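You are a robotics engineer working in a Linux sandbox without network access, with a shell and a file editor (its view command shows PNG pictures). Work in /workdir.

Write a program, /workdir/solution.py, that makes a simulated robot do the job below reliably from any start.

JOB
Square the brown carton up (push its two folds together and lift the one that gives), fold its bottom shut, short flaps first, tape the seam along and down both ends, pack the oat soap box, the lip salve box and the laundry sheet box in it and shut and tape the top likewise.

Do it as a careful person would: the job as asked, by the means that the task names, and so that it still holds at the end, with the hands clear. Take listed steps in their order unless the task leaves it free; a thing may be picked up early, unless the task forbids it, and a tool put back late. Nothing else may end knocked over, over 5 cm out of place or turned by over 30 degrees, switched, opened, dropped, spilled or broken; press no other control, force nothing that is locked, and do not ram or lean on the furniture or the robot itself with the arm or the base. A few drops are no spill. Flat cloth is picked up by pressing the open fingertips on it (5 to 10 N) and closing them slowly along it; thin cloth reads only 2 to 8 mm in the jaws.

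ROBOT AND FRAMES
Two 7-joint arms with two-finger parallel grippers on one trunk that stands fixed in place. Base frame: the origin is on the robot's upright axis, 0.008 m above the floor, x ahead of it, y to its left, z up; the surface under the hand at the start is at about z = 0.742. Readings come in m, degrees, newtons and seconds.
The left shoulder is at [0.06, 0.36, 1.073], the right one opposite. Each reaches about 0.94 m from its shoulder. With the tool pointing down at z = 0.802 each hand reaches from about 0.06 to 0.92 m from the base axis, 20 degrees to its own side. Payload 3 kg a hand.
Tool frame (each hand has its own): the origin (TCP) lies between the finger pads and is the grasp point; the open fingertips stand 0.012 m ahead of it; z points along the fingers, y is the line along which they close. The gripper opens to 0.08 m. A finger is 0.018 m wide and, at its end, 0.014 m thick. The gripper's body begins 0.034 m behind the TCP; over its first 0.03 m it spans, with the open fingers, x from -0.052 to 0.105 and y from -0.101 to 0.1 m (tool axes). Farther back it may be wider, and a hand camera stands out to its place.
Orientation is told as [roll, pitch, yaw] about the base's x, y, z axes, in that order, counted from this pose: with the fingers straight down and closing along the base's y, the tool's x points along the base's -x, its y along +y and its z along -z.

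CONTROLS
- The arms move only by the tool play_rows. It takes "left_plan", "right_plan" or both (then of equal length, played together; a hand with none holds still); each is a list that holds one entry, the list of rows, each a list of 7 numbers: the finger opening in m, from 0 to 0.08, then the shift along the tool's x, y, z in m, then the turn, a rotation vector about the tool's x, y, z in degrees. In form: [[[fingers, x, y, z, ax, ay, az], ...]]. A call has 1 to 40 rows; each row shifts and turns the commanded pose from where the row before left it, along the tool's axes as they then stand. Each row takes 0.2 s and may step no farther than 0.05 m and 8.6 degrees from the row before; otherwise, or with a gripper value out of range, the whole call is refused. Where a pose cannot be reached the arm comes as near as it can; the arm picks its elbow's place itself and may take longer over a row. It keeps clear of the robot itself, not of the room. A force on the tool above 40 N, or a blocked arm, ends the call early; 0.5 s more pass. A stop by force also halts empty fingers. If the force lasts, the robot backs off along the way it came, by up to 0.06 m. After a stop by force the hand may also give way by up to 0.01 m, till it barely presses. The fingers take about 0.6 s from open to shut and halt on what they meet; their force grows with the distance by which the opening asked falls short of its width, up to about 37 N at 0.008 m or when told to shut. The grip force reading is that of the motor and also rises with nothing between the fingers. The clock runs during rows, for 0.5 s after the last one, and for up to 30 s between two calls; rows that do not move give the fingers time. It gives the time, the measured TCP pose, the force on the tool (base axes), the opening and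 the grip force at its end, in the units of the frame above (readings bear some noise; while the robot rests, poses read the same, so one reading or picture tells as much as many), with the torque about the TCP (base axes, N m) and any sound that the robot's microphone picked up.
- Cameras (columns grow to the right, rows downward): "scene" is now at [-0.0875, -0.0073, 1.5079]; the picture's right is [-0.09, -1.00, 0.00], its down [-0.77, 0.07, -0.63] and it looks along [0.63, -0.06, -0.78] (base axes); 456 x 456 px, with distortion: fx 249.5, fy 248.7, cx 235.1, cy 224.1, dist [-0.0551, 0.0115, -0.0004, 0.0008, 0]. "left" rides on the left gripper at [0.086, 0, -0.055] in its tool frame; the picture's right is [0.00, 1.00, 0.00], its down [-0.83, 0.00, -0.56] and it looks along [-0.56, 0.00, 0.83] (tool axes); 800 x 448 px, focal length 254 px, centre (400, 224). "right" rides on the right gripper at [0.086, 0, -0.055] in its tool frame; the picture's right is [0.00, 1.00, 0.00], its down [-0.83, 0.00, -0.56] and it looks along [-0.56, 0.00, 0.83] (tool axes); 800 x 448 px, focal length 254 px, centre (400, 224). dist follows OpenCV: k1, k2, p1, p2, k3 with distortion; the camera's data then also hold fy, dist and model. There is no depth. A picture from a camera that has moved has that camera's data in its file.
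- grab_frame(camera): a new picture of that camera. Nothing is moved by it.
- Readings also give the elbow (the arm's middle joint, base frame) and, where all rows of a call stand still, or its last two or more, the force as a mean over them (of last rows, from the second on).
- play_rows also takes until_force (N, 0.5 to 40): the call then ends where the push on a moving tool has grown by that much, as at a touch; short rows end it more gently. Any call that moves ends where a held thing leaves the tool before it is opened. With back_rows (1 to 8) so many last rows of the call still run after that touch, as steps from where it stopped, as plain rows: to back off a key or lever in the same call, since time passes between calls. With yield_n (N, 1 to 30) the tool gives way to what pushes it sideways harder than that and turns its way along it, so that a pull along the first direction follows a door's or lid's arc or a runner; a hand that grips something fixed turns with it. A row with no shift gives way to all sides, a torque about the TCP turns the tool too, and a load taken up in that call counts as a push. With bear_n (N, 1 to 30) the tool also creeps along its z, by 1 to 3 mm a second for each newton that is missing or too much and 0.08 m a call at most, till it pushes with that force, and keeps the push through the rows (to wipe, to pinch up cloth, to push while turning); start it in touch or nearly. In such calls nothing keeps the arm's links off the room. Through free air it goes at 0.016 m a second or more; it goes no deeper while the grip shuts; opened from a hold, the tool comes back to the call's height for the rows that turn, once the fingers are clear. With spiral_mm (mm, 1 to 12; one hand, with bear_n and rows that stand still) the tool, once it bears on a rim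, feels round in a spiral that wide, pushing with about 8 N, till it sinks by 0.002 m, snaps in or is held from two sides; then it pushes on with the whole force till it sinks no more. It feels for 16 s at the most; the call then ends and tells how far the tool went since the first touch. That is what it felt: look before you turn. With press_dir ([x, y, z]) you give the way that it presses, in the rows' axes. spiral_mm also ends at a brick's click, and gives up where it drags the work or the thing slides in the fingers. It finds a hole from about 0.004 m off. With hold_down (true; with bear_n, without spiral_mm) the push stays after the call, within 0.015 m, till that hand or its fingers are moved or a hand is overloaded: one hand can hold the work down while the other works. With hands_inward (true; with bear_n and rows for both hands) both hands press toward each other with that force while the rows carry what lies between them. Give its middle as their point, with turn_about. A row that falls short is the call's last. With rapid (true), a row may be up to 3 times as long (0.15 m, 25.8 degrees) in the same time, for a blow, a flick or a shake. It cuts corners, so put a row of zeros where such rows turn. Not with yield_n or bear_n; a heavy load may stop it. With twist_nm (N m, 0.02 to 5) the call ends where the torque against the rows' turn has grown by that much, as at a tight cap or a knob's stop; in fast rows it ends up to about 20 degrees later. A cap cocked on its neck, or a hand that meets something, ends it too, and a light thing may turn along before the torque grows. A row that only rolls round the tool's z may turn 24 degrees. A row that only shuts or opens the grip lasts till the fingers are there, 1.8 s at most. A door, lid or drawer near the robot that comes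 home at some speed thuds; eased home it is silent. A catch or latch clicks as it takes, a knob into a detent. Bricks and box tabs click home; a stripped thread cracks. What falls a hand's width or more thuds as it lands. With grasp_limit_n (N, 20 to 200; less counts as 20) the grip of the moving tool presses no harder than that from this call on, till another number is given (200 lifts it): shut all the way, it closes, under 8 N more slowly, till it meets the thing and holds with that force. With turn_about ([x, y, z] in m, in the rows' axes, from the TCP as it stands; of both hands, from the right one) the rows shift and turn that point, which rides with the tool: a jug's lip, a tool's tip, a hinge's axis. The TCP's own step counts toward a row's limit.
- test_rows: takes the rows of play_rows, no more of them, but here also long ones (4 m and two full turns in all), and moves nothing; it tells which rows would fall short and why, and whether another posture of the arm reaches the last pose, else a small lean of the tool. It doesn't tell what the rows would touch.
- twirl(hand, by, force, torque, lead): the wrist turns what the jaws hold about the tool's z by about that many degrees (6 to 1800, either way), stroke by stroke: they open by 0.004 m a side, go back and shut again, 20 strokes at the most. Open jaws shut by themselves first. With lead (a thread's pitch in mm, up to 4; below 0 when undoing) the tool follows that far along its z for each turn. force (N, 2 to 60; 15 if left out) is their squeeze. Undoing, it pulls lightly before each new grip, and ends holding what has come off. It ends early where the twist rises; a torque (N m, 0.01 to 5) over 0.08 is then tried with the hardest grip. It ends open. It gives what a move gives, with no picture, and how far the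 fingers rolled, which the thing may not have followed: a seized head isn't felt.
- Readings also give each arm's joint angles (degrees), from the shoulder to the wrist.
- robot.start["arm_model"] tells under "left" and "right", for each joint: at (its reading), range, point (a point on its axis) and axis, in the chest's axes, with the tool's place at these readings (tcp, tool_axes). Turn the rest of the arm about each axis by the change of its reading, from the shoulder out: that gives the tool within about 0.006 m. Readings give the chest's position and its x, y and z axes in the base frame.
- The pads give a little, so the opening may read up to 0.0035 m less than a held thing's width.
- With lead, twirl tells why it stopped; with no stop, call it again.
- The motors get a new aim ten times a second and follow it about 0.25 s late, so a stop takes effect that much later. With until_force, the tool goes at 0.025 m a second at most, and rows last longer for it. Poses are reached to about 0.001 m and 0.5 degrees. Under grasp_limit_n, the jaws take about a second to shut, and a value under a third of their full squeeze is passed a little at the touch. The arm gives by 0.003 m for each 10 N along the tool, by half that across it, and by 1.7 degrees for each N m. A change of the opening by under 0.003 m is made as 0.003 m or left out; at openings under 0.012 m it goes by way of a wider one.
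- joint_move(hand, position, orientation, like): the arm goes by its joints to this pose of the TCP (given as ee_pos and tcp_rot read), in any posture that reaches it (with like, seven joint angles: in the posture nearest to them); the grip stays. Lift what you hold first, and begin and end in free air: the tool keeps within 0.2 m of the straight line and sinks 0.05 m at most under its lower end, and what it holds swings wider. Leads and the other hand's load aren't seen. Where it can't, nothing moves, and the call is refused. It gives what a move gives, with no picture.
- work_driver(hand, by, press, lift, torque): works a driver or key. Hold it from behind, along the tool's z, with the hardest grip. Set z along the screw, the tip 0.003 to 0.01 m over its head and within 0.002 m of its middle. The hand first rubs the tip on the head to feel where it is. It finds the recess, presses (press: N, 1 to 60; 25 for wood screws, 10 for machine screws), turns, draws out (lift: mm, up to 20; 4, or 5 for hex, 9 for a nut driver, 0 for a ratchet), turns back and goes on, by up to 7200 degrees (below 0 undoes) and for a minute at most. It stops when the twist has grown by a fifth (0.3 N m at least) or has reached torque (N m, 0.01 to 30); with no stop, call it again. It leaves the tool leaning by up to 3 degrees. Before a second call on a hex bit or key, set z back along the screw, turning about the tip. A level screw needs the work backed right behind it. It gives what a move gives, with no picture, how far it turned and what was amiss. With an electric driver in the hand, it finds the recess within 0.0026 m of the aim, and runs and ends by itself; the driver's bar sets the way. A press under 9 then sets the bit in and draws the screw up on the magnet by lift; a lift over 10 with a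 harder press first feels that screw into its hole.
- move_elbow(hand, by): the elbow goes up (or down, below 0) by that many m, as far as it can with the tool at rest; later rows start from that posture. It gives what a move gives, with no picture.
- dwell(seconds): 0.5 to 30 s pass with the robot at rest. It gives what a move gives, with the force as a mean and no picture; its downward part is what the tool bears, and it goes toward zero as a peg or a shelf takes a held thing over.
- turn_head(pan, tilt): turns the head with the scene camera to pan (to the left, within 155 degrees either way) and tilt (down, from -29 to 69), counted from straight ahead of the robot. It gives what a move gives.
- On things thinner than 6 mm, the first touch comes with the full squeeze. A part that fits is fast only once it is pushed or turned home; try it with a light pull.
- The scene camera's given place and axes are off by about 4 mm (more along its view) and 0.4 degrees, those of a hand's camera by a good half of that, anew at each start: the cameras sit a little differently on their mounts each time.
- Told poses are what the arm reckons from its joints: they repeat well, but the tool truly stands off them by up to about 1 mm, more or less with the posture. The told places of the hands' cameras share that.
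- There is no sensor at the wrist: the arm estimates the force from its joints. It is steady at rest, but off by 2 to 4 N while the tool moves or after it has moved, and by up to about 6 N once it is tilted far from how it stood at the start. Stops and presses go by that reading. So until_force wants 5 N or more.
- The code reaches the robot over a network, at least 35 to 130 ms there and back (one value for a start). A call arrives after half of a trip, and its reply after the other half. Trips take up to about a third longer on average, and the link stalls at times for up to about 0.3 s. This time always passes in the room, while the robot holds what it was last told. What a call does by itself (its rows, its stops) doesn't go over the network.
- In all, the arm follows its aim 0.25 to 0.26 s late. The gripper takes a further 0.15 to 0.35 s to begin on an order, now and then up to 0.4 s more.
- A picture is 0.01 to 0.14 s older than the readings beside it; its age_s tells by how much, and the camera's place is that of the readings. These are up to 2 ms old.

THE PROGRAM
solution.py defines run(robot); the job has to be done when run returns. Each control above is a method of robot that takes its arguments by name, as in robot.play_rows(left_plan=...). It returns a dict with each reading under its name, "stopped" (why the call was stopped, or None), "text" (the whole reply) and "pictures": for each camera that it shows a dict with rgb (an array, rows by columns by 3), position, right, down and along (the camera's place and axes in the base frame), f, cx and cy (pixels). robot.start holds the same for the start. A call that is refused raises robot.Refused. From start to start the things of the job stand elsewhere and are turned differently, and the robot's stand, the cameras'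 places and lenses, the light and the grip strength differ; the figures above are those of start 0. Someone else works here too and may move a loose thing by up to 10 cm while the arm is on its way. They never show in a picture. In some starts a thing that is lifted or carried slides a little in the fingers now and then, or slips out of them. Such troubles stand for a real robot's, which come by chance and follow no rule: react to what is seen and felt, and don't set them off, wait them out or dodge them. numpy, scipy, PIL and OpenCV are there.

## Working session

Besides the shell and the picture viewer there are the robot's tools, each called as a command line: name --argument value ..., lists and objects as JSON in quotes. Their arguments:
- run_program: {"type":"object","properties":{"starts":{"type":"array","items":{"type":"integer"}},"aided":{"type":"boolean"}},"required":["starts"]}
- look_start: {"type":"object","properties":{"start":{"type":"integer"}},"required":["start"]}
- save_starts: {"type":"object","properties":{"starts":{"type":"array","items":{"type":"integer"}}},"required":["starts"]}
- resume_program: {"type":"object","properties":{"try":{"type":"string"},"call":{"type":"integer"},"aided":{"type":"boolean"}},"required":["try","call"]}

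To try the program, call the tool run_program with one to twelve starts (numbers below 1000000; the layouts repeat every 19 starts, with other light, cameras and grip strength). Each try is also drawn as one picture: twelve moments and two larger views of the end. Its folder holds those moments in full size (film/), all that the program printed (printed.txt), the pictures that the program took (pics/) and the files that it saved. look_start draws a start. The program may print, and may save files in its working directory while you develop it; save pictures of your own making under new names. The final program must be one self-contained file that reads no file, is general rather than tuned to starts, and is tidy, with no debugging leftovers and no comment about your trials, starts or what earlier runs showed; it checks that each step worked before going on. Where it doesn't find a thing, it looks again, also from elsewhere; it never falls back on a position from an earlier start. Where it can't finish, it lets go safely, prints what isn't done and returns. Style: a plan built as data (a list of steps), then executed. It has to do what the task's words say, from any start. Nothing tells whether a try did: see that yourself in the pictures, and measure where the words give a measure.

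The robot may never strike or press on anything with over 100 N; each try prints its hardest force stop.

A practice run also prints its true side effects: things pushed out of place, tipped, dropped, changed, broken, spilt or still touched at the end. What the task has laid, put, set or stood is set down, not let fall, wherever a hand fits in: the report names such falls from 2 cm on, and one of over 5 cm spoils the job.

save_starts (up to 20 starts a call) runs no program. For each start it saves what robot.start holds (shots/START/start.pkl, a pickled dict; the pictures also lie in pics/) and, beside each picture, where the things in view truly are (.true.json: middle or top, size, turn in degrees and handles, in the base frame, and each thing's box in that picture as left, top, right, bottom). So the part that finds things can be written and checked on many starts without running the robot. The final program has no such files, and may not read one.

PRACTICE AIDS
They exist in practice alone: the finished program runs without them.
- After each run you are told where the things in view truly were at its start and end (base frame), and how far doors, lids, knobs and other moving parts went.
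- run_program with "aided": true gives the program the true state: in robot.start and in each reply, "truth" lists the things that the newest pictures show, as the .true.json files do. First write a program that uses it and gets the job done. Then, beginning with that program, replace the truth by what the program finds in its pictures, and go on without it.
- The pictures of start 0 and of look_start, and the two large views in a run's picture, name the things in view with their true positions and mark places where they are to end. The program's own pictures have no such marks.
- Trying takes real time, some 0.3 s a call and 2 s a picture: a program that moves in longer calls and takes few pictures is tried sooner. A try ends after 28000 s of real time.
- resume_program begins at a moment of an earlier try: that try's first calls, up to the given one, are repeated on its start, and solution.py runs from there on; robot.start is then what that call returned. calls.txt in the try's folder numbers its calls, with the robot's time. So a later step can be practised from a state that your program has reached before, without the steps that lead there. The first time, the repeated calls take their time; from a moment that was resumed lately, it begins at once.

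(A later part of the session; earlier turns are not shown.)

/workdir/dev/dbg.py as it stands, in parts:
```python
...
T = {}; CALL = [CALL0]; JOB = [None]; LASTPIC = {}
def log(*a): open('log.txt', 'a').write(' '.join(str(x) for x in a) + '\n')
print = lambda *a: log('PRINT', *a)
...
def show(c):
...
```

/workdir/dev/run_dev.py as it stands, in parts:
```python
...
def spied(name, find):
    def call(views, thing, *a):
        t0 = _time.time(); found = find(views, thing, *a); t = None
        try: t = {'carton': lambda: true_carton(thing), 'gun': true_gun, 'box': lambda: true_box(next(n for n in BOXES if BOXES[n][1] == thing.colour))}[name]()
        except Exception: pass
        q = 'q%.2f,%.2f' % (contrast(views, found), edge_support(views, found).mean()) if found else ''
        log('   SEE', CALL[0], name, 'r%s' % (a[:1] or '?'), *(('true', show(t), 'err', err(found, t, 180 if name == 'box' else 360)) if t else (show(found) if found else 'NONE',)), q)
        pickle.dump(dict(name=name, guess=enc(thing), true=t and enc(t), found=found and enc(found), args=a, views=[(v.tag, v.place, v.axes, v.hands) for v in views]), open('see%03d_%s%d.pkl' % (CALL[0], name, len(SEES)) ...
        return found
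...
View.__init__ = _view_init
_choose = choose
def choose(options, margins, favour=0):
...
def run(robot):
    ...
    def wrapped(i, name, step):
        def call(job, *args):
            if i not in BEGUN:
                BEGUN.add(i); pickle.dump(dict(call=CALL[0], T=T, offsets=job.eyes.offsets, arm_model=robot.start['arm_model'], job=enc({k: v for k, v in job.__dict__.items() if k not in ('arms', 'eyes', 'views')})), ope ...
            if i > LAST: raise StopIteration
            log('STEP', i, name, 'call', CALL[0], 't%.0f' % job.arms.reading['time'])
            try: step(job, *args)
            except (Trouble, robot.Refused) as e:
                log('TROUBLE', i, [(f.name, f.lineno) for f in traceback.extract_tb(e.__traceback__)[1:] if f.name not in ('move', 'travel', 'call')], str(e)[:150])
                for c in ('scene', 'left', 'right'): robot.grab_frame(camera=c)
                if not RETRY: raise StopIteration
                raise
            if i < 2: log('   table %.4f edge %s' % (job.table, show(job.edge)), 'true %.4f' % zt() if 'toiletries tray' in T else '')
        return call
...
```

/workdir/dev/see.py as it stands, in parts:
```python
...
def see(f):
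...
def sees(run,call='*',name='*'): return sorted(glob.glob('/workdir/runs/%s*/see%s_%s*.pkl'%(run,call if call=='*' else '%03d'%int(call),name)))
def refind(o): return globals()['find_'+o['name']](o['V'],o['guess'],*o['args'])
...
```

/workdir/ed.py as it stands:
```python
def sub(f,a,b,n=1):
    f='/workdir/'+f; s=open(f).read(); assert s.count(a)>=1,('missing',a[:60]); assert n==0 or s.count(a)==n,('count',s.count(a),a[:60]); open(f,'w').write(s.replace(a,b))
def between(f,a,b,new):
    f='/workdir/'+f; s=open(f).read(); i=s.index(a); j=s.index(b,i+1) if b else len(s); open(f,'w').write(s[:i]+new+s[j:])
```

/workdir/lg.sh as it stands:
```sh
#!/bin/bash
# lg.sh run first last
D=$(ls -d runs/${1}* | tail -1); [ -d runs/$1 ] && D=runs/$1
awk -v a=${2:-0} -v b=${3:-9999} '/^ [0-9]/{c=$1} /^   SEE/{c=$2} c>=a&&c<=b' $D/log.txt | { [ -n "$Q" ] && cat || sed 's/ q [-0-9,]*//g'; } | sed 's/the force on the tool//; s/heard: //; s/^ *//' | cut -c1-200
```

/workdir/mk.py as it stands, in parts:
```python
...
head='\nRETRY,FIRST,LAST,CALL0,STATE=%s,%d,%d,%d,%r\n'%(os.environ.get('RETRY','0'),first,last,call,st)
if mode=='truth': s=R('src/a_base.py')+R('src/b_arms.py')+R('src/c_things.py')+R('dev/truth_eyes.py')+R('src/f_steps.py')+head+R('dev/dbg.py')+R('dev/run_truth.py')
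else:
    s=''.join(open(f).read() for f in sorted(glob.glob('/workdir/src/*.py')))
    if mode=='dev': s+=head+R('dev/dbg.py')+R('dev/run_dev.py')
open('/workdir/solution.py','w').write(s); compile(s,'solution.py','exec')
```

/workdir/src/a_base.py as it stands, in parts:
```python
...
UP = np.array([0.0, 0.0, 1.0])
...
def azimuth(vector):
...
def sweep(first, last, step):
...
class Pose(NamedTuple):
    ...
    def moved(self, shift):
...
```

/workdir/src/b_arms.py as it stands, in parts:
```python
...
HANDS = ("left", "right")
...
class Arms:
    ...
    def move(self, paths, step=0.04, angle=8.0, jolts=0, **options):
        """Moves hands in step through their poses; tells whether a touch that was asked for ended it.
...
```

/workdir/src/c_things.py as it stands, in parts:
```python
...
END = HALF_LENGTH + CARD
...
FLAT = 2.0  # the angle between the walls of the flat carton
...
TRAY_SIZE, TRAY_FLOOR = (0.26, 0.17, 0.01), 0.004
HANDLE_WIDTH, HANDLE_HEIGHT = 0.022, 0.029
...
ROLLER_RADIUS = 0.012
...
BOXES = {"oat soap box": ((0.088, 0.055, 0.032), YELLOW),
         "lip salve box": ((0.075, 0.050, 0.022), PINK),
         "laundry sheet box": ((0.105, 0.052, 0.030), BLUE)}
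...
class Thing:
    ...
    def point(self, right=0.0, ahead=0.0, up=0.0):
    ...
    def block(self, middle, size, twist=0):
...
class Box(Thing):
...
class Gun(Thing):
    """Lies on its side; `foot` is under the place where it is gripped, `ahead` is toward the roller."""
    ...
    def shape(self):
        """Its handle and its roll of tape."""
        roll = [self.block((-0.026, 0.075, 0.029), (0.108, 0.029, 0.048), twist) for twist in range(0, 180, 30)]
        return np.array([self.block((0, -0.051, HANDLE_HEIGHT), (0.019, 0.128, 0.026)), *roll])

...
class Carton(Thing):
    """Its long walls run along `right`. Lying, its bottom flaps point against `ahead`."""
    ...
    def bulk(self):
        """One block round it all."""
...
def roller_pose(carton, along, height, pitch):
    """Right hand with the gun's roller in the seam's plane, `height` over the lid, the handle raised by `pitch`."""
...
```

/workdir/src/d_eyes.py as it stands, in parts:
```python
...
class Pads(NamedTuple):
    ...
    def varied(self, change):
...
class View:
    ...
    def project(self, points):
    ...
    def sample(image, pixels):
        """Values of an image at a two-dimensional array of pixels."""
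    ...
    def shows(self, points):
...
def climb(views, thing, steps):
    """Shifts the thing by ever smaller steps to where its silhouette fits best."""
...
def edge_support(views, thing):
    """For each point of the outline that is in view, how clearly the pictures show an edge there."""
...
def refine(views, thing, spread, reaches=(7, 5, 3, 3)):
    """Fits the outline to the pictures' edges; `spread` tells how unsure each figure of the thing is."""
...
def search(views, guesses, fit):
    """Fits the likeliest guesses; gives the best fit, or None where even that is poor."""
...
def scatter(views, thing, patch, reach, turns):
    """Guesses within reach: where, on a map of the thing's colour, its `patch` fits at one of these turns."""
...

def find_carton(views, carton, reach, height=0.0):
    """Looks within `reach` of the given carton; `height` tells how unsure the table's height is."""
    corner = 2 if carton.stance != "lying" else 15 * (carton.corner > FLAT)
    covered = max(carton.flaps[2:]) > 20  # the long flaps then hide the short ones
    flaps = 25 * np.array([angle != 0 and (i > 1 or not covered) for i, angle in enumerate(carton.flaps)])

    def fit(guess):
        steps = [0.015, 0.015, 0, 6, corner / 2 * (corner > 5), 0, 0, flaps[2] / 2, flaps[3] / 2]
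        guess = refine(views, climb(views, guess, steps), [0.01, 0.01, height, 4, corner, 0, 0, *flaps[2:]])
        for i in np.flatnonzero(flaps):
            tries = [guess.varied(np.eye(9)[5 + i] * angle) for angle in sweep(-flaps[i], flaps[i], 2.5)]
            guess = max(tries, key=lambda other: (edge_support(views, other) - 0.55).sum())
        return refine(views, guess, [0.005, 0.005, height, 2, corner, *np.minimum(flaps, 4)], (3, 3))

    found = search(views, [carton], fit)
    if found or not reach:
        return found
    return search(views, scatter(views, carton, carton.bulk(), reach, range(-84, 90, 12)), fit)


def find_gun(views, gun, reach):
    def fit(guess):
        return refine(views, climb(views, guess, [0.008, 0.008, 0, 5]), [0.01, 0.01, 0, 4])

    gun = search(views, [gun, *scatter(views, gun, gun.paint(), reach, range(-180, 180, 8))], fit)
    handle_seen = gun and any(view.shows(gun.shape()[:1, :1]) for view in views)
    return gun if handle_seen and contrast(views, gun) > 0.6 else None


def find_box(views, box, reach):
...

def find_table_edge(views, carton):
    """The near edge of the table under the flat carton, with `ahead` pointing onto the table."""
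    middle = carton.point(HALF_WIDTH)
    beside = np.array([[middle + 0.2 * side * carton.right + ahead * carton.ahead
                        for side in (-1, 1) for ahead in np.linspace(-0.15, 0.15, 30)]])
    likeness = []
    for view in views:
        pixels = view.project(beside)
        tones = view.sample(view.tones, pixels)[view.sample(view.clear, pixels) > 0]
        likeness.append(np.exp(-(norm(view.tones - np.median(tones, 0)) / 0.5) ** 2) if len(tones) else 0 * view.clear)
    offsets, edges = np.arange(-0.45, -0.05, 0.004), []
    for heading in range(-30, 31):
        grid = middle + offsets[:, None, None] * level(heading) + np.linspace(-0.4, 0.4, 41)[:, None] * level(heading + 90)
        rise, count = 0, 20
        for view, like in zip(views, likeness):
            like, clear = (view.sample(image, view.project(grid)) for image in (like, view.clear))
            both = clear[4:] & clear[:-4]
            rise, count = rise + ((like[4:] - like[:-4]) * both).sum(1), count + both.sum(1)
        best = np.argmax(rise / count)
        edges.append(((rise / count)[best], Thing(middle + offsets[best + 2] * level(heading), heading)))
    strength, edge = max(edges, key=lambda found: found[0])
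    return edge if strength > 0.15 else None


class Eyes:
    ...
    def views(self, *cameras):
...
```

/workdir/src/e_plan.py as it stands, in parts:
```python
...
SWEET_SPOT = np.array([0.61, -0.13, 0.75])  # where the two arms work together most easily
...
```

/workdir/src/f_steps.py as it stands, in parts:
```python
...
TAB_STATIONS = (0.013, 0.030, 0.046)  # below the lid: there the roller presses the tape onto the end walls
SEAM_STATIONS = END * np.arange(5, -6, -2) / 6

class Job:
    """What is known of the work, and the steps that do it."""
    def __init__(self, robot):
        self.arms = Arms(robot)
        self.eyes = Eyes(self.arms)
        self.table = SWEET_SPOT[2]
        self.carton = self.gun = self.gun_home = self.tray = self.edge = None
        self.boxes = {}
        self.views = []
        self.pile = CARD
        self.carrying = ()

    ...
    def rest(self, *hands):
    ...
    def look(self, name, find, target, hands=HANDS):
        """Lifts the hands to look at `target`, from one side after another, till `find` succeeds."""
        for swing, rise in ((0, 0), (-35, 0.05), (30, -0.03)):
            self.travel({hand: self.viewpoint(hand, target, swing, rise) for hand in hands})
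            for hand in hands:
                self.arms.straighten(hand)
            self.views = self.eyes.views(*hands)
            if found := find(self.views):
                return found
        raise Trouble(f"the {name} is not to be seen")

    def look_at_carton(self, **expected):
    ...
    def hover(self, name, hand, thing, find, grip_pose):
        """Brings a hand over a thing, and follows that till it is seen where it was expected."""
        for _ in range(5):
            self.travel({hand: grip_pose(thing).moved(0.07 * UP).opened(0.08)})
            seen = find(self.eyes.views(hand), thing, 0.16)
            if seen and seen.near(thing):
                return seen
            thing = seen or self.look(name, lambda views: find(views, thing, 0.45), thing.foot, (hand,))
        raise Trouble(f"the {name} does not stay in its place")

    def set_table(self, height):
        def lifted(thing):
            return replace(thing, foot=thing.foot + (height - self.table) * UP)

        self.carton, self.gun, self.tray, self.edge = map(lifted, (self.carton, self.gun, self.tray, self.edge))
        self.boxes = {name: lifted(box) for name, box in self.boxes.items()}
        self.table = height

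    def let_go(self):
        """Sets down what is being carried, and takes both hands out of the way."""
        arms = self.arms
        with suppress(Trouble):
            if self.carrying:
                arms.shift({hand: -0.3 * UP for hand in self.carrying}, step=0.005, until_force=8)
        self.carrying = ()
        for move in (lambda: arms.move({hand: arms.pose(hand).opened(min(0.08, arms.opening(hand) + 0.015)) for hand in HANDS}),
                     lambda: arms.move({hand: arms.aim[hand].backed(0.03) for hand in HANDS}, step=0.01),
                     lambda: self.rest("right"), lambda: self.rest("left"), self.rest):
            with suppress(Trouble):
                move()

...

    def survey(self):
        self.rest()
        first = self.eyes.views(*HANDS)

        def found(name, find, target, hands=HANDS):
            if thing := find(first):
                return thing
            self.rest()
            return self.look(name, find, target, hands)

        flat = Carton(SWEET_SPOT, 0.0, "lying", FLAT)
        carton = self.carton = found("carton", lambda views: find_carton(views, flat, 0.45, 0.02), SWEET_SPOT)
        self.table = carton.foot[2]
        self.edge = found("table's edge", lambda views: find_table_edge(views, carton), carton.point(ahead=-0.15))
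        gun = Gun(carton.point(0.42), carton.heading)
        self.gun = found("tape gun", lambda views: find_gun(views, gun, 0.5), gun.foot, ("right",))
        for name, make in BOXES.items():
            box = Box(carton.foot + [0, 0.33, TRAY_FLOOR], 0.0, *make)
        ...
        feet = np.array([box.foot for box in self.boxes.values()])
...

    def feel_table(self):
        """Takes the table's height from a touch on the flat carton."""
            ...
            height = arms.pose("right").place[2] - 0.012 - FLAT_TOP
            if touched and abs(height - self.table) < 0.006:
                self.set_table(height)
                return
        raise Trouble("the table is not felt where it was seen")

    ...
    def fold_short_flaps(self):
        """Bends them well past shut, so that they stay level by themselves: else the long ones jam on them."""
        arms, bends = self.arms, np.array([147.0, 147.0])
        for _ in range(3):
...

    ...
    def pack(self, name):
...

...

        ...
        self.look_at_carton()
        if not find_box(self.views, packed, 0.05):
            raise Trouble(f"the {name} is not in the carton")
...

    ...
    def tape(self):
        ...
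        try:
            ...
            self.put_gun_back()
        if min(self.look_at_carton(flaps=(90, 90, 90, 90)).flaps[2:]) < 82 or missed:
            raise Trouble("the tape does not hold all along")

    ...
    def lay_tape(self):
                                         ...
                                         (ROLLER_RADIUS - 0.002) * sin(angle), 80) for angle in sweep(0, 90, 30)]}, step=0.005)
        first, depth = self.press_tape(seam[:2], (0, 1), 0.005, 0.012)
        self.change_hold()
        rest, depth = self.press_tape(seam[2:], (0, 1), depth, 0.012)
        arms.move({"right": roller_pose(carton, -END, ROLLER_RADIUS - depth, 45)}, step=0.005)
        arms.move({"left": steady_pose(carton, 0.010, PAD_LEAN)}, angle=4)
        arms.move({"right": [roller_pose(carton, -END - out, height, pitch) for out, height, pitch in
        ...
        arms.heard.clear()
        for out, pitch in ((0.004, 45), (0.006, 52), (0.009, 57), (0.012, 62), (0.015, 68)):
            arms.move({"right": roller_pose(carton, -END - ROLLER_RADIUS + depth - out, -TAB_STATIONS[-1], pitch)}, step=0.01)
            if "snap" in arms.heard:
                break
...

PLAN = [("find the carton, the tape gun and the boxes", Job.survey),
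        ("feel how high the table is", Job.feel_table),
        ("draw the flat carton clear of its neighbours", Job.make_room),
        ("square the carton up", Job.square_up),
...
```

```bash
cd /workdir && rm m.png; python3 dev/see.py 036_start16:94 036_start9:93 036_start16:80 036_start9:140 036_start16:6:box 036_start16:11
```

```text
(no output)
```

View /workdir/m.png

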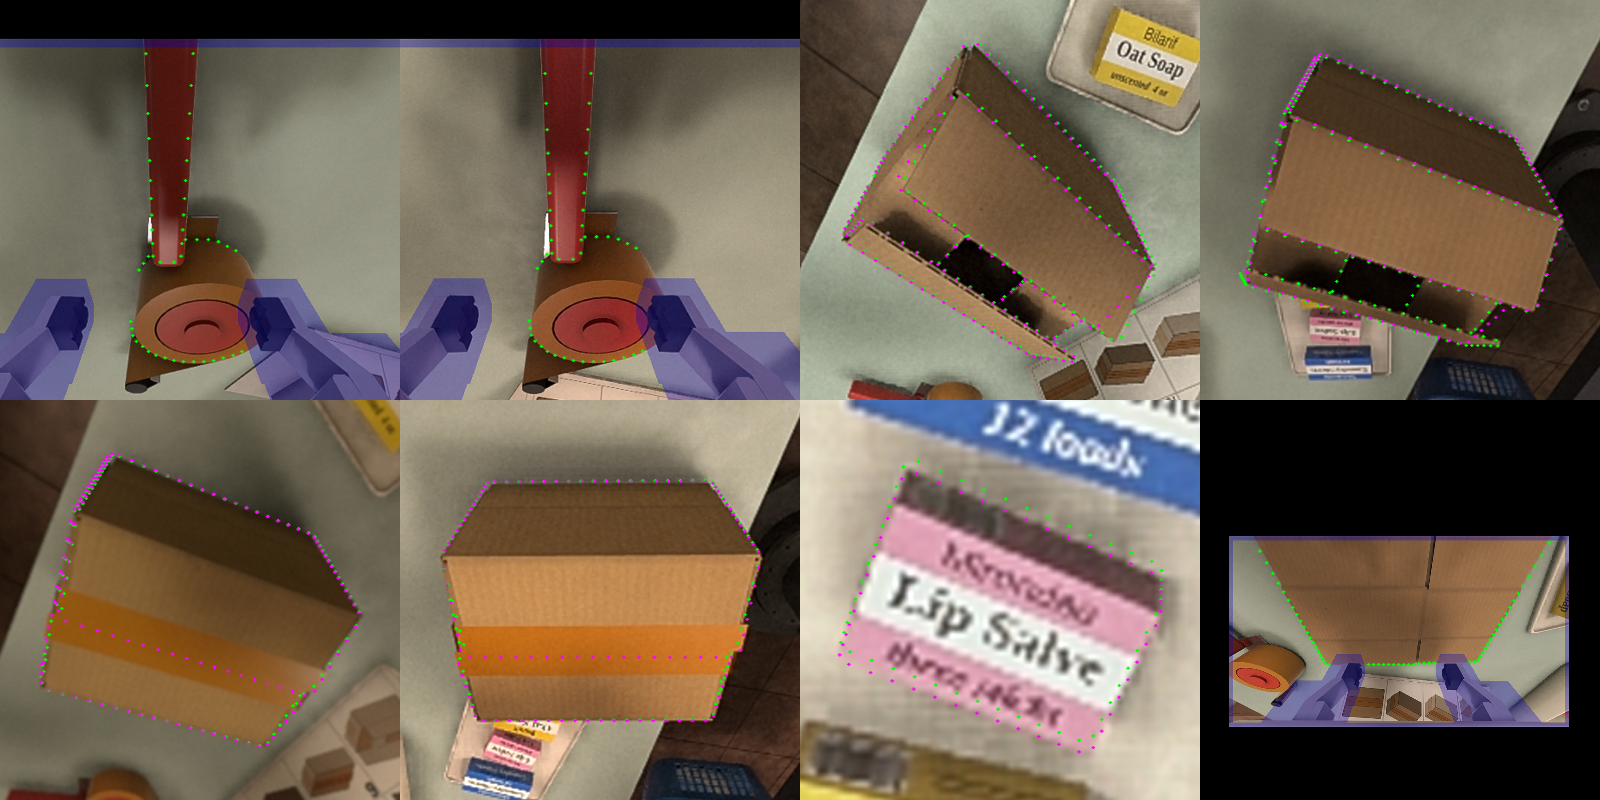

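```bash
cd /workdir && python3 - <<'E'
import sys; sys.path.insert(0,'/workdir')
from ed import *
f='src/d_eyes.py'
between(f,'def find_carton','def find_gun','''def find_carton(views, carton, reach, height=0.0):
    """Looks within `reach` of the given carton; `height` tells how unsure the table's height is."""
    corner = 2 if carton.stance != "lying" else 15 * (carton.corner > FLAT)
    in_view = (2, 3) if max(carton.flaps[2:]) > 20 else (2, 3, 0, 1)  # folded, the long flaps hide the short ones
    loose = [i for i in in_view if carton.flaps[i] not in (0, 90) and reach]

    def fit(guess):
        guess = climb(views, guess, [0.015, 0.015, 0, 6, 7 * (corner > 5), 0, 0, 0, 0])
        guess = refine(views, guess, [0.01, 0.01, height, 4, corner, 0, 0, 0, 0])
        for i in loose:
            tries = [guess.varied(np.eye(9)[5 + i] * (angle - guess.flaps[i]))
                     for angle in (sweep(1, 121, 2) if i < 2 else sweep(-91, 89, 2))]
            guess = max(tries, key=lambda other: (edge_support(views, other) - 0.55).sum()
                        - 0.1 * abs(other.flaps[i] - carton.flaps[i]))
        return refine(views, guess, [0.005, 0.005, height, 2, corner, *(4 * (i in loose) for i in range(4))], (4, 3))

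    found = search(views, [carton], fit)
    if found or not reach:
        return found
    return search(views, scatter(views, carton, carton.bulk(), reach, range(-84, 90, 12)), fit)


''')
sub(f,'''def find_table_edge''','''def taped_share(views, carton):
    """On how much of the seam, to both sides of it, the colour is richer than the card's."""
    points = np.array([[carton.point(along, across, carton.lid) for along in np.linspace(-0.103, 0.103, 11)]
                       for across in (-0.05, 0.05, -0.008, 0.008)])
    rich = np.array([view.sample(view.hsv, view.project(points))[..., 1] * view.shows(points).all(0) for view in views])
    return ((rich[:, 2:] - rich[:, :2]).max(0) > 0.06).all(0).mean()


def find_table_edge''')
f='src/f_steps.py'
between(f,'    def survey','    def feel_table','''    def seek(self, name, find, target, hands=HANDS):
        """Tries the last pictures first."""
        return find([self.views[hand] for hand in hands]) or self.look(name, find, target, hands)

    def find_work(self):
        self.rest()
        self.views = dict(zip(HANDS, self.eyes.views(*HANDS)))
        flat = Carton(SWEET_SPOT, 0.0, "lying", FLAT)
        carton = self.carton = self.seek("carton", lambda views: find_carton(views, flat, 0.45, 0.02), SWEET_SPOT)
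        self.table = carton.foot[2]

    def find_neighbours(self):
        carton = self.carton
        self.edge = self.seek("table's edge", lambda views: find_table_edge(views, carton), carton.point(ahead=-0.15))
        gun = Gun(carton.point(0.42), carton.heading)
        self.gun = self.seek("tape gun", lambda views: find_gun(views, gun, 0.5), gun.foot, ("right",))
        for name, make in BOXES.items():
            box = Box(carton.foot + [0, 0.33, TRAY_FLOOR], 0.0, *make)
            self.boxes[name] = self.seek(name, lambda views: find_box(views, box, 0.35), box.foot, ("left",))
        feet = np.array([box.foot for box in self.boxes.values()])
        self.tray = Box(feet.mean(0) - TRAY_FLOOR * UP, azimuth(feet[-1] - feet[0]), TRAY_SIZE)

''')
between(f,'    def set_table','    def let_go','')
sub(f,'''abs(height - self.table) < 0.006:
                self.set_table(height)
''','''abs(height - self.table) < 0.008:
                self.table, self.carton = height, replace(carton, foot=np.append(carton.foot[:2], height))
''')
sub(f,'self.views = []','self.views = {}')
sub(f,'''            self.views = self.eyes.views(*hands)
            if found := find(self.views):''','''            views = self.eyes.views(*hands)
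            self.views.update(zip(hands, views))
            if found := find(views):''')
sub(f,'find_box(self.views, packed','find_box(self.views.values(), packed')
sub(f,'''PLAN = [("find the carton, the tape gun and the boxes", Job.survey),
        ("feel how high the table is", Job.feel_table),
''','''PLAN = [("find the flat carton", Job.find_work),
        ("feel how high the table is", Job.feel_table),
        ("find the table's edge, the tape gun and the boxes", Job.find_neighbours),
''')
sub(f,'[147.0, 147.0]','[151.0, 151.0]')
sub(f,'END * np.arange(5, -6, -2) / 6','np.linspace(END, -END, 12)[1:]')
sub(f,'seam[:2]','seam[:3]'); sub(f,'seam[2:]','seam[3:]')
sub(f,'''        arms.move({"right": roller_pose(carton, -END, ROLLER_RADIUS - depth, 45)}, step=0.005)
''','')
between(f,'        for out, pitch in ((0.004','            if "snap"','''        for pitch in range(42, 60, 4):
            arms.move({"right": roller_pose(carton, -END - ROLLER_RADIUS + depth - 0.003, -TAB_STATIONS[-1], pitch)}, step=0.01)
''')
sub(f,'''        if min(self.look_at_carton(flaps=(90, 90, 90, 90)).flaps[2:]) < 82 or missed:''','''        self.look_at_carton(flaps=(90, 90, 90, 90))
        if taped_share(self.views.values(), self.carton) < 0.8 or missed:''')
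sub(f,'grip_pose(thing).moved(0.07 * UP)','grip_pose(thing).moved(0.1 * UP)')
sub('dev/run_dev.py',"if i < 2: log('   table %.4f edge %s' % (job.table, show(job.edge)),","if i == 2: log('   table %.4f edge %s' % (job.table, show(job.edge)),")
sub('sm.py',"st=='1'","st=='2'")
sub('dev/run_dev.py','_choose = choose','''_ts = taped_share
def taped_share(views, carton):
    r = _ts(views, carton); log('NOTE taped %.2f' % r); return r
_pt = Job.press_tape
def _press(s, *a):
    r = _pt(s, *a); log('NOTE missed' if r[0] else '   pressed', r[0], 'depth %.0f' % (1000 * r[1])); return r
Job.press_tape = _press
_choose = choose''')
sub('dev/run_dev.py',"        except Exception: pass\n","        except Exception: pass\n        if name == 'carton' and T.get('brown carton', {}).get('_call', -9) < CALL[0] - 2: t = None\n")
E
cat > dev/e29.py <<'E'
exec(open('dev/see.py').read())
O=[see(f) for f in sees('03[56]','*','gun')][::2]
for w,h in ((.019,.026),(.021,.026),(.022,.02),(.022,.024),(.023,.02),(.022,.028)):
    def shape(self):
        roll = [self.block((-0.026, 0.075, 0.029), (0.108, 0.029, 0.048), twist) for twist in range(0, 180, 30)]
        return np.array([self.block((0, -0.051, HANDLE_HEIGHT), (w, 0.128, h)), *roll])
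    Gun.shape=shape; print(w,h,*['%.2f'%edge_support(o['V'],refine(o['V'],o['true'],[.01,.01,0,4])).mean() for o in O if o['true']])
for f in sees('036','*','carton'):
    o=see(f)
    if o['args'][0] and any(o['guess'].flaps):
        t0=time.time(); c=refind(o); print(f[-26:-12],np.round(np.subtract(c.flaps,o['true'].flaps)),'%.1fs'%(time.time()-t0),taped_share(o['V'],c).round(1),end=' | ')
E
OMP_NUM_THREADS=1 python3 dev/e29.py
```

```text
0.019 0.026 0.93 0.76 0.79 0.78 0.78 0.77 0.77 0.95 0.97
0.021 0.026 0.92 0.93 0.96 0.94 0.94 0.95 0.94 0.95 0.97
0.022 0.02 0.89 0.92 0.93 0.92 0.92 0.93 0.93 0.95 0.97
0.022 0.024 0.91 0.91 0.92 0.92 0.92 0.91 0.92 0.95 0.97
0.023 0.02 0.87 0.82 0.79 0.80 0.78 0.80 0.81 0.95 0.97
0.022 0.028 0.89 0.87 0.89 0.87 0.85 0.88 0.88 0.96 0.97
start1/see053_ [0. 1. 1. 2.] 0.5s 0.1 | start1/see063_ [-2.  3.  1. -0.] 0.7s 0.0 | start1/see071_ [-2.  3.  1.  0.] 0.7s 0.0 | start1/see120_ [ 0.  0. -0. -0.] 0.1s 1.0 | tart16/see061_ [-1. -1.  2.  2.] 0.5s 0.3 | tart16/see070_ [-1. -1.  2.  1.] 0.5s 0.3 | tart16/see080_ [-1. -1.  1. -0.] 0.7s 0.0 | tart16/see088_ [-1. -1.  0. -0.] 0.7s 0.0 | start9/see059_ [-1.  0.  1.  2.] 0.6s 0.2 | start9/see069_ [-1.  0.  1.  2.] 0.6s 0.3 | start9/see079_ [-1. -0.  2. -1.] 0.8s 0.0 | start9/see087_ [-1. -0.  2. -0.] 0.7s 0.0 | start9/see140_ [ 0.  0. -0. -0.] 0.1s 1.0 | 
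```

```bash
cd /workdir && sed -i 's/(0.019, 0.128, 0.026)/(0.021, 0.128, 0.026)/' src/c_things.py && python3 mk.py dev
```

```text
(no output)
```

run_program --starts '[2,11,13]' --aided true

```text
start 2: the program ran to its end; ended at 704 s after 289 calls; force stops 0; side effects: none; picture: runs/037_start2/film.png
truly, at the start (base frame, m): brown carton middle [0.561, -0.277, 0.759], turned -85.0 degrees; oat soap box middle [0.535, 0.166, 0.777], turned -148.0 degrees; brown carton inside top [0.517, -0.281, 0.836], turned -85.0 degrees; lip salve box middle [0.575, 0.092, 0.772], turned -157.0 degrees; laundry sheet box middle [0.613, 0.022, 0.776], turned -150.0 degrees; brown carton back bottom flap middle [0.486, -0.434, 0.768], turned to 0.0 degrees (shut 90.0, open 0.0); brown carton back wall middle [0.575, -0.426, 0.768], turned to 178.0 degrees (shut 90.0, open 0.0); toiletries tray middle [0.573, 0.096, 0.762], turned -152.0 degrees; brown carton back top flap middle [0.663, -0.419, 0.768], turned to 0.0 degrees (shut 90.0, open 0.0); brown carton front bottom flap middle [0.473, -0.285, 0.759], turned to 0.0 degrees (shut 90.0, open 0.0); brown carton left bottom flap middle [0.474, -0.25, 0.766], turned to 0.0 degrees (shut 90.0, open 0.0); brown carton left wall middle [0.558, -0.242, 0.766], turned to 2.0 degrees (shut 90.0, open 0.0); red tape gun middle [0.593, -0.64, 0.786], turned 9.0 degrees; brown carton front top flap middle [0.65, -0.269, 0.759], turned to 0.0 degrees (shut 90.0, open 0.0); brown carton left top flap middle [0.643, -0.235, 0.766], turned to 0.0 degrees (shut 90.0, open 0.0); orange t-shirt middle [0.909, 0.151, 0.793], its own corners (two of the hem, then the upper outer ends) [[0.907, 0.072,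 0.763], [0.905, 0.144, 0.763], [1.012, 0.191, 0.762], [0.828, 0.103, 0.762]], the middle of its top edge [0.94, 0.232, 0.766], 21% lying open
truly, at the end (base frame, m): brown carton middle [0.576, -0.398, 0.81], turned 178.0 degrees; brown carton back top flap middle [0.576, -0.283, 0.86], turned to 90.3 degrees (shut 90.0, open 0.0); brown carton front top flap middle [0.577, -0.36, 0.86], turned to 90.3 degrees (shut 90.0, open 0.0); brown carton right top flap middle [0.503, -0.318, 0.857], turned to 90.0 degrees (shut 90.0, open 0.0); brown carton left top flap middle [0.65, -0.325, 0.857], turned to 90.0 degrees (shut 90.0, open 0.0); brown carton back wall middle [0.577, -0.245, 0.81], turned to 91.7 degrees (shut 90.0, open 0.0); brown carton right wall middle [0.465, -0.317, 0.81], turned to 88.3 degrees (shut 90.0, open 0.0); brown carton left wall middle [0.688, -0.326, 0.81], turned to 88.3 degrees (shut 90.0, open 0.0); red tape gun middle [0.591, -0.641, 0.786], turned 9.0 degrees; carton leaflet middle [0.885, -0.278, 0.89], turned -103.0 degrees
truly, parts that move: brown carton back bottom flap turns from 90 (shut) to 0 (open) degrees: 0 at the start, -1.5 to 90.3 on the way, 90 at the end; brown carton back wall turns from 90 (shut) to 0 (open) degrees: 178 at the start, 45.6 to 178 on the way, 91.7 at the end; brown carton back top flap turns from 90 (shut) to 0 (open) degrees: 0 at the start, -99.7 to 90.3 on the way, 90.3 at the end; brown carton front bottom flap turns from 90 (shut) to 0 (open) degrees: 0 at the start, -1.1 to 90.3 on the way, 90 at the end; brown carton left bottom flap turns from 90 (shut) to 0 (open) degrees: 0 at the start, 0 to 144.3 on the way, 89.7 at the end; brown carton left wall turns from 90 (shut) to 0 (open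) degrees: 2 at the start, 2 to 134.4 on the way, 88.3 at the end; brown carton front top flap turns from 90 (shut) to 0 (open) degrees: 0 at the start, -103.5 to 90.4 on the way, 90.3 at the end; brown carton left top flap turns from 90 (shut) to 0 (open) degrees: 0 at the start, 0 to 144.2 on the way, 90 at the end

start 11: the program ran to its end; ended at 19 s after 12 calls; force stops 1, the hardest at 49 N; side effects: none; picture: runs/037_start11/film.png
truly, at the start (base frame, m): brown carton middle [0.704, -0.12, 0.758], turned -83.0 degrees; oat soap box middle [0.656, 0.107, 0.776], turned -55.0 degrees; brown carton inside top [0.66, -0.126, 0.834], turned -83.0 degrees; lip salve box middle [0.729, 0.15, 0.771], turned -64.0 degrees; laundry sheet box middle [0.798, 0.191, 0.775], turned -57.0 degrees; brown carton back bottom flap middle [0.635, -0.28, 0.767], turned to 0.0 degrees (shut 90.0, open 0.0); brown carton back wall middle [0.723, -0.269, 0.767], turned to 178.0 degrees (shut 90.0, open 0.0); brown carton front bottom flap middle [0.616, -0.131, 0.758], turned to 0.0 degrees (shut 90.0, open 0.0); brown carton left bottom flap middle [0.616, -0.096, 0.764], turned to 0.0 degrees (shut 90.0, open 0.0); brown carton left wall middle [0.7, -0.085, 0.764], turned to 2.0 degrees (shut 90.0, open 0.0); brown carton back top flap middle [0.811, -0.258, 0.767], turned to 0.0 degrees (shut 90.0, open 0.0); toiletries tray middle [0.725, 0.148, 0.761], turned -59.0 degrees; brown carton front top flap middle [0.793, -0.109, 0.758], turned to 0.0 degrees (shut 90.0, open 0.0); brown carton left top flap middle [0.784, -0.075, 0.764], turned to 0.0 degrees (shut 90.0, open 0.0); red tape gun middle [0.768, -0.561, 0.785], turned -5.0 degrees
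truly, at the end (base frame, m): brown carton middle [0.704, -0.12, 0.758], turned -83.0 degrees; oat soap box middle [0.656, 0.107, 0.776], turned -55.0 degrees; brown carton inside top [0.66, -0.126, 0.834], turned -83.0 degrees; lip salve box middle [0.729, 0.15, 0.771], turned -64.0 degrees; laundry sheet box middle [0.798, 0.191, 0.775], turned -57.0 degrees; brown carton back wall middle [0.723, -0.269, 0.767], turned to 178.0 degrees (shut 90.0, open 0.0); brown carton back bottom flap middle [0.635, -0.28, 0.767], turned to 0.0 degrees (shut 90.0, open 0.0); brown carton back top flap middle [0.811, -0.258, 0.767], turned to 0.0 degrees (shut 90.0, open 0.0); brown carton left wall middle [0.7, -0.085, 0.764], turned to 2.0 degrees (shut 90.0, open 0.0); brown carton front bottom flap middle [0.616, -0.131, 0.758], turned to 0.0 degrees (shut 90.0, open 0.0); brown carton front top flap middle [0.793, -0.109, 0.758], turned to 0.0 degrees (shut 90.0, open 0.0); brown carton left bottom flap middle [0.616, -0.096, 0.764], turned to 0.0 degrees (shut 90.0, open 0.0); brown carton left top flap middle [0.784, -0.075, 0.764], turned to 0.0 degrees (shut 90.0, open 0.0); toiletries tray middle [0.725, 0.148, 0.761], turned -59.0 degrees; red tape gun middle [0.768, -0.561, 0.785], turned -5.0 degrees; carton leaflet middle [1.107, -0.154, 0.888], turned -79.0 degrees
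truly, parts that move: brown carton back bottom flap turns from 90 (shut) to 0 (open) degrees: 0 at the start, 0 to 0 on the way, 0 at the end; brown carton back wall turns from 90 (shut) to 0 (open) degrees: 178 at the start, 178 to 178 on the way, 178 at the end; brown carton front bottom flap turns from 90 (shut) to 0 (open) degrees: 0 at the start, 0 to 0 on the way, 0 at the end; brown carton left bottom flap turns from 90 (shut) to 0 (open) degrees: 0 at the start, 0 to 0 on the way, 0 at the end; brown carton left wall turns from 90 (shut) to 0 (open) degrees: 2 at the start, 2 to 2 on the way, 2 at the end; brown carton back top flap turns from 90 (shut) to 0 (open) degrees: 0 at the start, 0 to 0 on the way, 0 at the end; brown carton front top flap turns from 90 (shut) to 0 (open) degrees: 0 at the start, 0 to 0 on the way, 0 at the end; brown carton left top flap turns from 90 (shut) to 0 (open) degrees: 0 at the start, 0 to 0 on the way, 0 at the end

start 13: the program ran to its end; ended at 98 s after 38 calls; force stops 0; side effects: none; picture: runs/037_start13/film.png
truly, at the start (base frame, m): brown carton middle [0.707, -0.277, 0.753], turned -109.0 degrees; oat soap box middle [0.794, -0.029, 0.771], turned 61.0 degrees; brown carton inside top [0.665, -0.262, 0.83], turned -109.0 degrees; lip salve box middle [0.723, 0.016, 0.766], turned 52.0 degrees; laundry sheet box middle [0.656, 0.059, 0.77], turned 59.0 degrees; brown carton back bottom flap middle [0.575, -0.39, 0.762], turned to 0.0 degrees (shut 90.0, open 0.0); brown carton back wall middle [0.659, -0.419, 0.762], turned to 178.0 degrees (shut 90.0, open 0.0); toiletries tray middle [0.727, 0.014, 0.756], turned 57.0 degrees; brown carton front bottom flap middle [0.623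, -0.248, 0.753], turned to 0.0 degrees (shut 90.0, open 0.0); brown carton left bottom flap middle [0.638, -0.216, 0.759], turned to 0.0 degrees (shut 90.0, open 0.0); brown carton back top flap middle [0.744, -0.447, 0.762], turned to 0.0 degrees (shut 90.0, open 0.0); brown carton left wall middle [0.719, -0.243, 0.759], turned to 2.0 degrees (shut 90.0, open 0.0); brown carton front top flap middle [0.792, -0.305, 0.753], turned to 0.0 degrees (shut 90.0, open 0.0); brown carton left top flap middle [0.799, -0.27, 0.759], turned to 0.0 degrees (shut 90.0, open 0.0); red tape gun middle [0.639, -0.671, 0.78], turned -14.0 degrees
truly, at the end (base frame, m): brown carton middle [0.674, -0.199, 0.753], turned -119.0 degrees; oat soap box middle [0.794, -0.029, 0.771], turned 61.0 degrees; brown carton inside top [0.635, -0.177, 0.83], turned -119.0 degrees; lip salve box middle [0.723, 0.016, 0.766], turned 52.0 degrees; laundry sheet box middle [0.656, 0.059, 0.77], turned 59.0 degrees; brown carton back wall middle [0.615, -0.305, 0.844], turned to 144.6 degrees (shut 90.0, open 0.0); brown carton back top flap middle [0.692, -0.349, 0.844], turned to 0.0 degrees (shut 90.0, open 0.0); brown carton back bottom flap middle [0.537, -0.262, 0.844], turned to 0.0 degrees (shut 90.0, open 0.0); brown carton right wall middle [0.59, -0.349, 0.797], turned to 35.4 degrees (shut 90.0, open 0.0); brown carton left bottom flap middle [0.625, -0.114, 0.8], turned to 0.0 degrees (shut 90.0, open 0.0); brown carton right top flap middle [0.665, -0.39, 0.797], turned to -0.0 degrees (shut 90.0, open 0.0); brown carton right bottom flap middle [0.516, -0.307, 0.797], turned to -0.0 degrees (shut 90.0, open 0.0); brown carton left wall middle [0.699, -0.155, 0.8], turned to 35.4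 degrees (shut 90.0, open 0.0); brown carton left top flap middle [0.773, -0.197, 0.799], turned to 1.5 degrees (shut 90.0, open 0.0)
truly, parts that move: brown carton back bottom flap turns from 90 (shut) to 0 (open) degrees: 0 at the start, 0 to 0 on the way, 0 at the end; brown carton back wall turns from 90 (shut) to 0 (open) degrees: 178 at the start, 94.9 to 178 on the way, 144.6 at the end; brown carton front bottom flap turns from 90 (shut) to 0 (open) degrees: 0 at the start, 0 to 0 on the way, 0 at the end; brown carton left bottom flap turns from 90 (shut) to 0 (open) degrees: 0 at the start, 0 to 0 on the way, 0 at the end; brown carton back top flap turns from 90 (shut) to 0 (open) degrees: 0 at the start, 0 to 0 on the way, 0 at the end; brown carton left wall turns from 90 (shut) to 0 (open) degrees: 2 at the start, 2 to 85.1 on the way, 35.4 at the end; brown carton front top flap turns from 90 (shut) to 0 (open) degrees: 0 at the start, 0 to 0 on the way, 0 at the end; brown carton left top flap turns from 90 (shut) to 0 (open) degrees: 0 at the start, 0 to 1.5 on the way, 1.5 at the end
```

```bash
cd /workdir; python3 sm.py 037
```

```text
== 037_start11 s1#5 carton0 NONE | s1#9 F3 stopped in row 14 (left hand): the force on the tool passed its limit at 49 N (the readings are from after the | TROUBLE 1 [('feel_table', 1175), ('approach_carton', 1118)] stopped in row 14 (left hand): the force on the tool passed its limit at 49 N (the readings are from after the stop) (hand on the other arm)
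== 037_start13 s2#7 box NONE | s4#32 carton NONE | TROUBLE 4 [('square_up', 1218)] the carton does not stay square
== 037_start2 s2#7 box NONE | s9#66 carton0 NONE | NOTE taped 1.00 | s12#127 carton0 NONE | s15#163 box -1,6,1/1.5 | s18#201 carton -0,1,1/0.3 c0 f4,21,-1,1 | s19#210 carton -0,1,1/-0.3 c0 f2,21,1,2 | s20#213 carton0 NONE | s20#216 carton -0,1,1/-0.3 c0 f2,21,1,2 | s20#223 carton -0,1,1/-0.2 c1 f2,21,0,2 | NOTE missed 7 depth 13 | NOTE missed 3 depth 17 | NOTE taped 0.45 | TROUBLE 21 [('tape', 1347)] the tape does not hold all along
```

```bash
cd /workdir && Q=1 ./lg.sh 037_start11 4 10; ./lg.sh 037_start13 7 36 | cut -c1-150; ./lg.sh 037_start2 226 286 | sed 's/ t[0-9]* |//; s/ w[0-9.]*//g' | awk 'NR<6 || NR>13'
```

```text
4 t8 | r 714,-195,882 F 1,-1,-0 w79.9 q 11,35,4,98,-3,48,8
SEE 5 carton r0 true (704,-120,756) 7.1 lyi c2.0 f0,0,0,0 err NONE 
6 t13 | l 661,-102,1108 F 0,-1,-0 w79.9 q 28,37,14,61,-6,76,-20 | r 733,-301,1108 F 0,0,-1 w79.9 q -9,24,15,82,1,76,-95
SEE 8 carton r0.25 true (704,-120,756) 7.1 lyi c2.0 f0,0,0,0 err -1,-2,1/-0.1 c0 f0,0,0,0 q0.95,0.95
9 t19 | r 715,-213,1040 F -0,-3,-1 w79.9 q -47,79,100,92,-76,91,32 stopped in row 14 (left hand):  passed its limit at 49 N (the readings are from after the stop) (hand on the other arm); the comm
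TROUBLE 1 [('feel_table', 1175), ('approach_carton', 1118)] stopped in row 14 (left hand):  passed its limit at 49 N (the readings are from after the stop) (hand on the other arm); the comm
STOPPED
7 t13 | r 684,-352,776 F -4,-3,-1 w80.0 stopped in row 16 (right hand):  changed by as much as was asked; the commanded pose now lies on the row's lin
STEP 2 find the table's edge, the tape gun and the boxes call 7 t13
SEE 7 gun r0.5 true (598,-679,751) -14.0 err 2,-2,0/-0.1 q0.78,0.88
SEE 7 box r0.35 true (794,-29,755) 61.0 err NONE 
8 t17 | l 654,142,1100 F -0,0,2 w80.0
SEE 9 box r0.35 true (794,-29,755) 61.0 err 1,-3,0/1.3 q0.45,0.94
SEE 9 box r0.35 true (723,16,755) 52.0 err 0,-2,0/-0.8 q0.59,0.92
SEE 9 box r0.35 true (656,59,755) 59.0 err -0,-1,0/-0.0 q0.67,0.85
table 0.7514 edge (467,-329,751) -6.0 true 0.7510
STEP 3 draw the flat carton clear of its neighbours call 9 t17
CHOSE ['(653,-263,751) -12.7 lyi c2.0 f0,0,0,0', '(645,-262,751) -6.7 lyi c2.0 f0,0,0,0'] m19#8 1s
10 t19 | r 684,-352,776 F -8,-0,11 w80.0
11 t22 | r 639,-336,776 F 0,-2,6 w80.0
12 t28 | l 560,-202,1111 F 0,1,2 w80.0 | r 656,-443,1102 F -2,-2,-1 w80.0
SEE 14 carton r0.25 (656,-261,751) -12.0 lyi c2.0 f0,0,0,0 q0.91,0.91
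CHOSE [] m11#4 0s
STEP 4 square the carton up call 14 t28
15 t31 | l 563,-201,1111 F 0,-2,-0 w80.0 | r 660,-440,1102 F -4,-2,0 w80.0
SEE 17 carton r0.25 (656,-260,751) -12.0 lyi c2.0 f0,0,0,0 q0.91,0.91
18 t40 | l 682,-133,815 F 1,1,1 w60.0 | r 599,-536,820 F -3,-2,-1 w50.0
SEE 20 carton r0 true (655,-260,751) -11.8 lyi c2.0 f0,0,0,0 err -0,-2,0/-0.2 c0 f0,0,0,0 q0.89,0.76
21 t42 | l 683,-133,766 F -0,0,1 w60.0 | r 598,-536,770 F -2,-4,-2 w50.0
22 t51 | l 681,-144,766 F 4,6,-0 w60.1 | r 606,-500,852 F -5,-10,1 w50.0
23 t60 | l 686,-127,770 F 3,3,5 w60.0 | r 623,-420,909 F -1,-6,3 w50.0
24 t62 | l 689,-116,769 F -0,4,2 w60.0 | r 629,-396,914 F -2,-7,3 w50.0
25 t66 | l 717,30,986 F 0,-2,-2 w60.0
26 t70 | r 652,-280,875 F -3,-2,-0 w50.0
27 t80
28 t85 | r 622,-427,911 F -2,-1,-0 w50.0
29 t86 | r 618,-446,930 F -1,0,0 w50.0
30 t94 | l 601,-171,1154 F 1,0,1 w80.0 | r 675,-370,1154 F 0,-1,-0 w80.0
SEE 32 carton r0.25 true (674,-199,751) -29.1 lyi c35.4 f0,0,0,0 err NONE 
33 t97 | l 615,-113,1208 F 2,-1,0 w80.0 | r 610,-363,1200 F -2,-1,-0 w80.0
SEE 35 carton r0.25 true (674,-199,751) -29.1 lyi c35.4 f0,0,0,0 err 1,-1,0/-0.3 c0 f0,0,0,0 q0.90,0.90
TROUBLE 4 [('square_up', 1218)] the carton does not stay square
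STOPPED
SEE 226 carton r0 true (573,-338,757) 90.8 upr c91.6 f88,88,45,38 err -1,2,1/-0.1 c-1 f2,21,0,2 q0.68,0.68
227 l 498,-340,878 F -3,1,14
228 l 498,-340,878 F -3,-0,12 | r 560,-662,886 F -1,-0,1
SEE 229 gun r0.16 true (557,-663,757) 9.0 err 2,0,1/0.5 q0.89,0.96
230 l 498,-340,878 F -3,0,12 | r 558,-662,786 F 1,1,1
pressed 0 depth 7
239 l 498,-340,877 F -2,-1,11 | r 687,-337,1054 F 0,4,-8
240 l 498,-340,876 F -0,-4,10 | r 667,-336,1056 F 1,4,6 rip
241 l 498,-340,876 F -0,-5,10 | r 646,-336,1056 F 0,4,7 rip
242 l 498,-340,876 F -0,-4,10 | r 626,-337,1056 F 1,4,6 rip
pressed 0 depth 5
243 l 498,-338,920 F -1,-1,-1 | r 626,-337,1056 F 0,4,7 rip
244 l 495,-178,920 F -2,-1,-0 | r 626,-336,1056 F -1,3,8
245 l 570,-173,920 F -1,-1,-0
246 l 572,-274,877 F -2,2,10
247 l 572,-274,877 F -2,2,10 | r 598,-337,1056 F 0,3,6 rip
248 l 572,-274,877 F -2,1,9 | r 562,-337,1055 F -1,3,8
249 l 572,-274,877 F -2,2,10 | r 562,-337,1055 F -2,3,15
250 l 572,-274,877 F -1,1,10 | r 562,-337,1055 F -2,3,21
251 l 572,-274,877 F -2,2,10 | r 527,-338,1050 F -1,5,11
252 l 572,-274,877 F -2,1,10 | r 527,-338,1049 F -3,4,19
253 l 572,-274,877 F -2,2,10 | r 492,-338,1042 F -1,3,6
254 l 572,-274,877 F -2,2,10 | r 491,-338,1042 F -3,4,11
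255 l 572,-274,877 F -3,2,10 | r 457,-338,1034 F -0,3,2
256 l 572,-274,877 F -2,2,10 | r 422,-339,1028 F -3,3,2
257 l 572,-274,877 F -2,2,10 | r 389,-339,1020 F -2,4,-1 snap
258 l 572,-274,877 F -3,3,11 | r 354,-340,1012 F -1,3,-1
NOTE missed 7 depth 13
259 l 572,-278,876 F -2,-1,11
260 l 572,-278,876 F -3,-0,11 | r 300,-340,965 F -1,4,-9
261 l 572,-278,876 F -2,-2,10 | r 308,-340,963 F -4,4,-9
262 l 573,-278,876 F -0,-2,10 | r 309,-340,963 F -6,4,-8
263 l 573,-277,876 F 2,-2,10 | r 311,-340,963 F -8,3,-9
264 l 574,-277,876 F 3,-2,10 | r 312,-340,963 F -9,4,-8
265 l 574,-277,876 F 4,-3,9 | r 315,-340,963 F -10,2,-8
266 l 575,-277,876 F 4,-2,9 | r 317,-340,963 F -8,2,-9
267 l 575,-277,876 F 5,-1,10 | r 318,-340,963 F -9,2,-8
268 l 575,-277,876 F 5,-1,10 | r 320,-340,963 F -10,2,-8
269 l 575,-277,876 F 6,-1,9 | r 322,-339,963 F -12,3,-9
270 l 575,-277,876 F 5,-1,10 | r 322,-340,949 F -10,3,-8
271 l 575,-277,876 F 5,-1,10 | r 322,-339,933 F -10,4,-7
NOTE missed 3 depth 17
272 l 575,-277,876 F 5,-1,9 | r 348,-340,960 F -6,3,-10
273 l 575,-277,876 F 5,-2,9 | r 358,-340,967 F -6,2,-9
274 l 575,-277,876 F 5,-1,9 | r 368,-340,973 F -7,1,-9
275 l 575,-277,876 F 5,-1,10 | r 379,-340,980 F -9,3,-8
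276 l 575,-277,876 F 5,-1,9 | r 390,-339,984 F -10,2,-6
277 l 575,-277,876 F 4,-0,10 | r 343,-340,984 F -2,3,-9
278 l 575,-277,876 F 4,0,10 | r 344,-541,1034 F -2,2,-9
279 l 572,-277,918 F -2,-0,-1 | r 344,-540,1034 F -2,2,-8
280 r 557,-663,814 F -1,-1,-4
281 r 557,-663,785 F -0,2,-2
282 r 557,-663,784 F -2,1,2
283 l 518,-244,1144 F -1,-1,-0 | r 589,-443,1140 F -1,1,0
284 t703
SEE 286 carton r0.25 true (576,-322,757) 87.9 upr c91.7 f90,90,90,90 err -0,1,1/-0.3 c1 f0,0,-0,-0 q0.89,0.94
NOTE taped 0.45
TROUBLE 21 [('tape', 1347)] the tape does not hold all along
STOPPED
```

```bash
cd /workdir && rm m.png; python3 dev/see.py 037_start2:201 037_start2:286 037_start2:7:box 037_start13:7:box 037_start13:32
```

```text
(no output)
```

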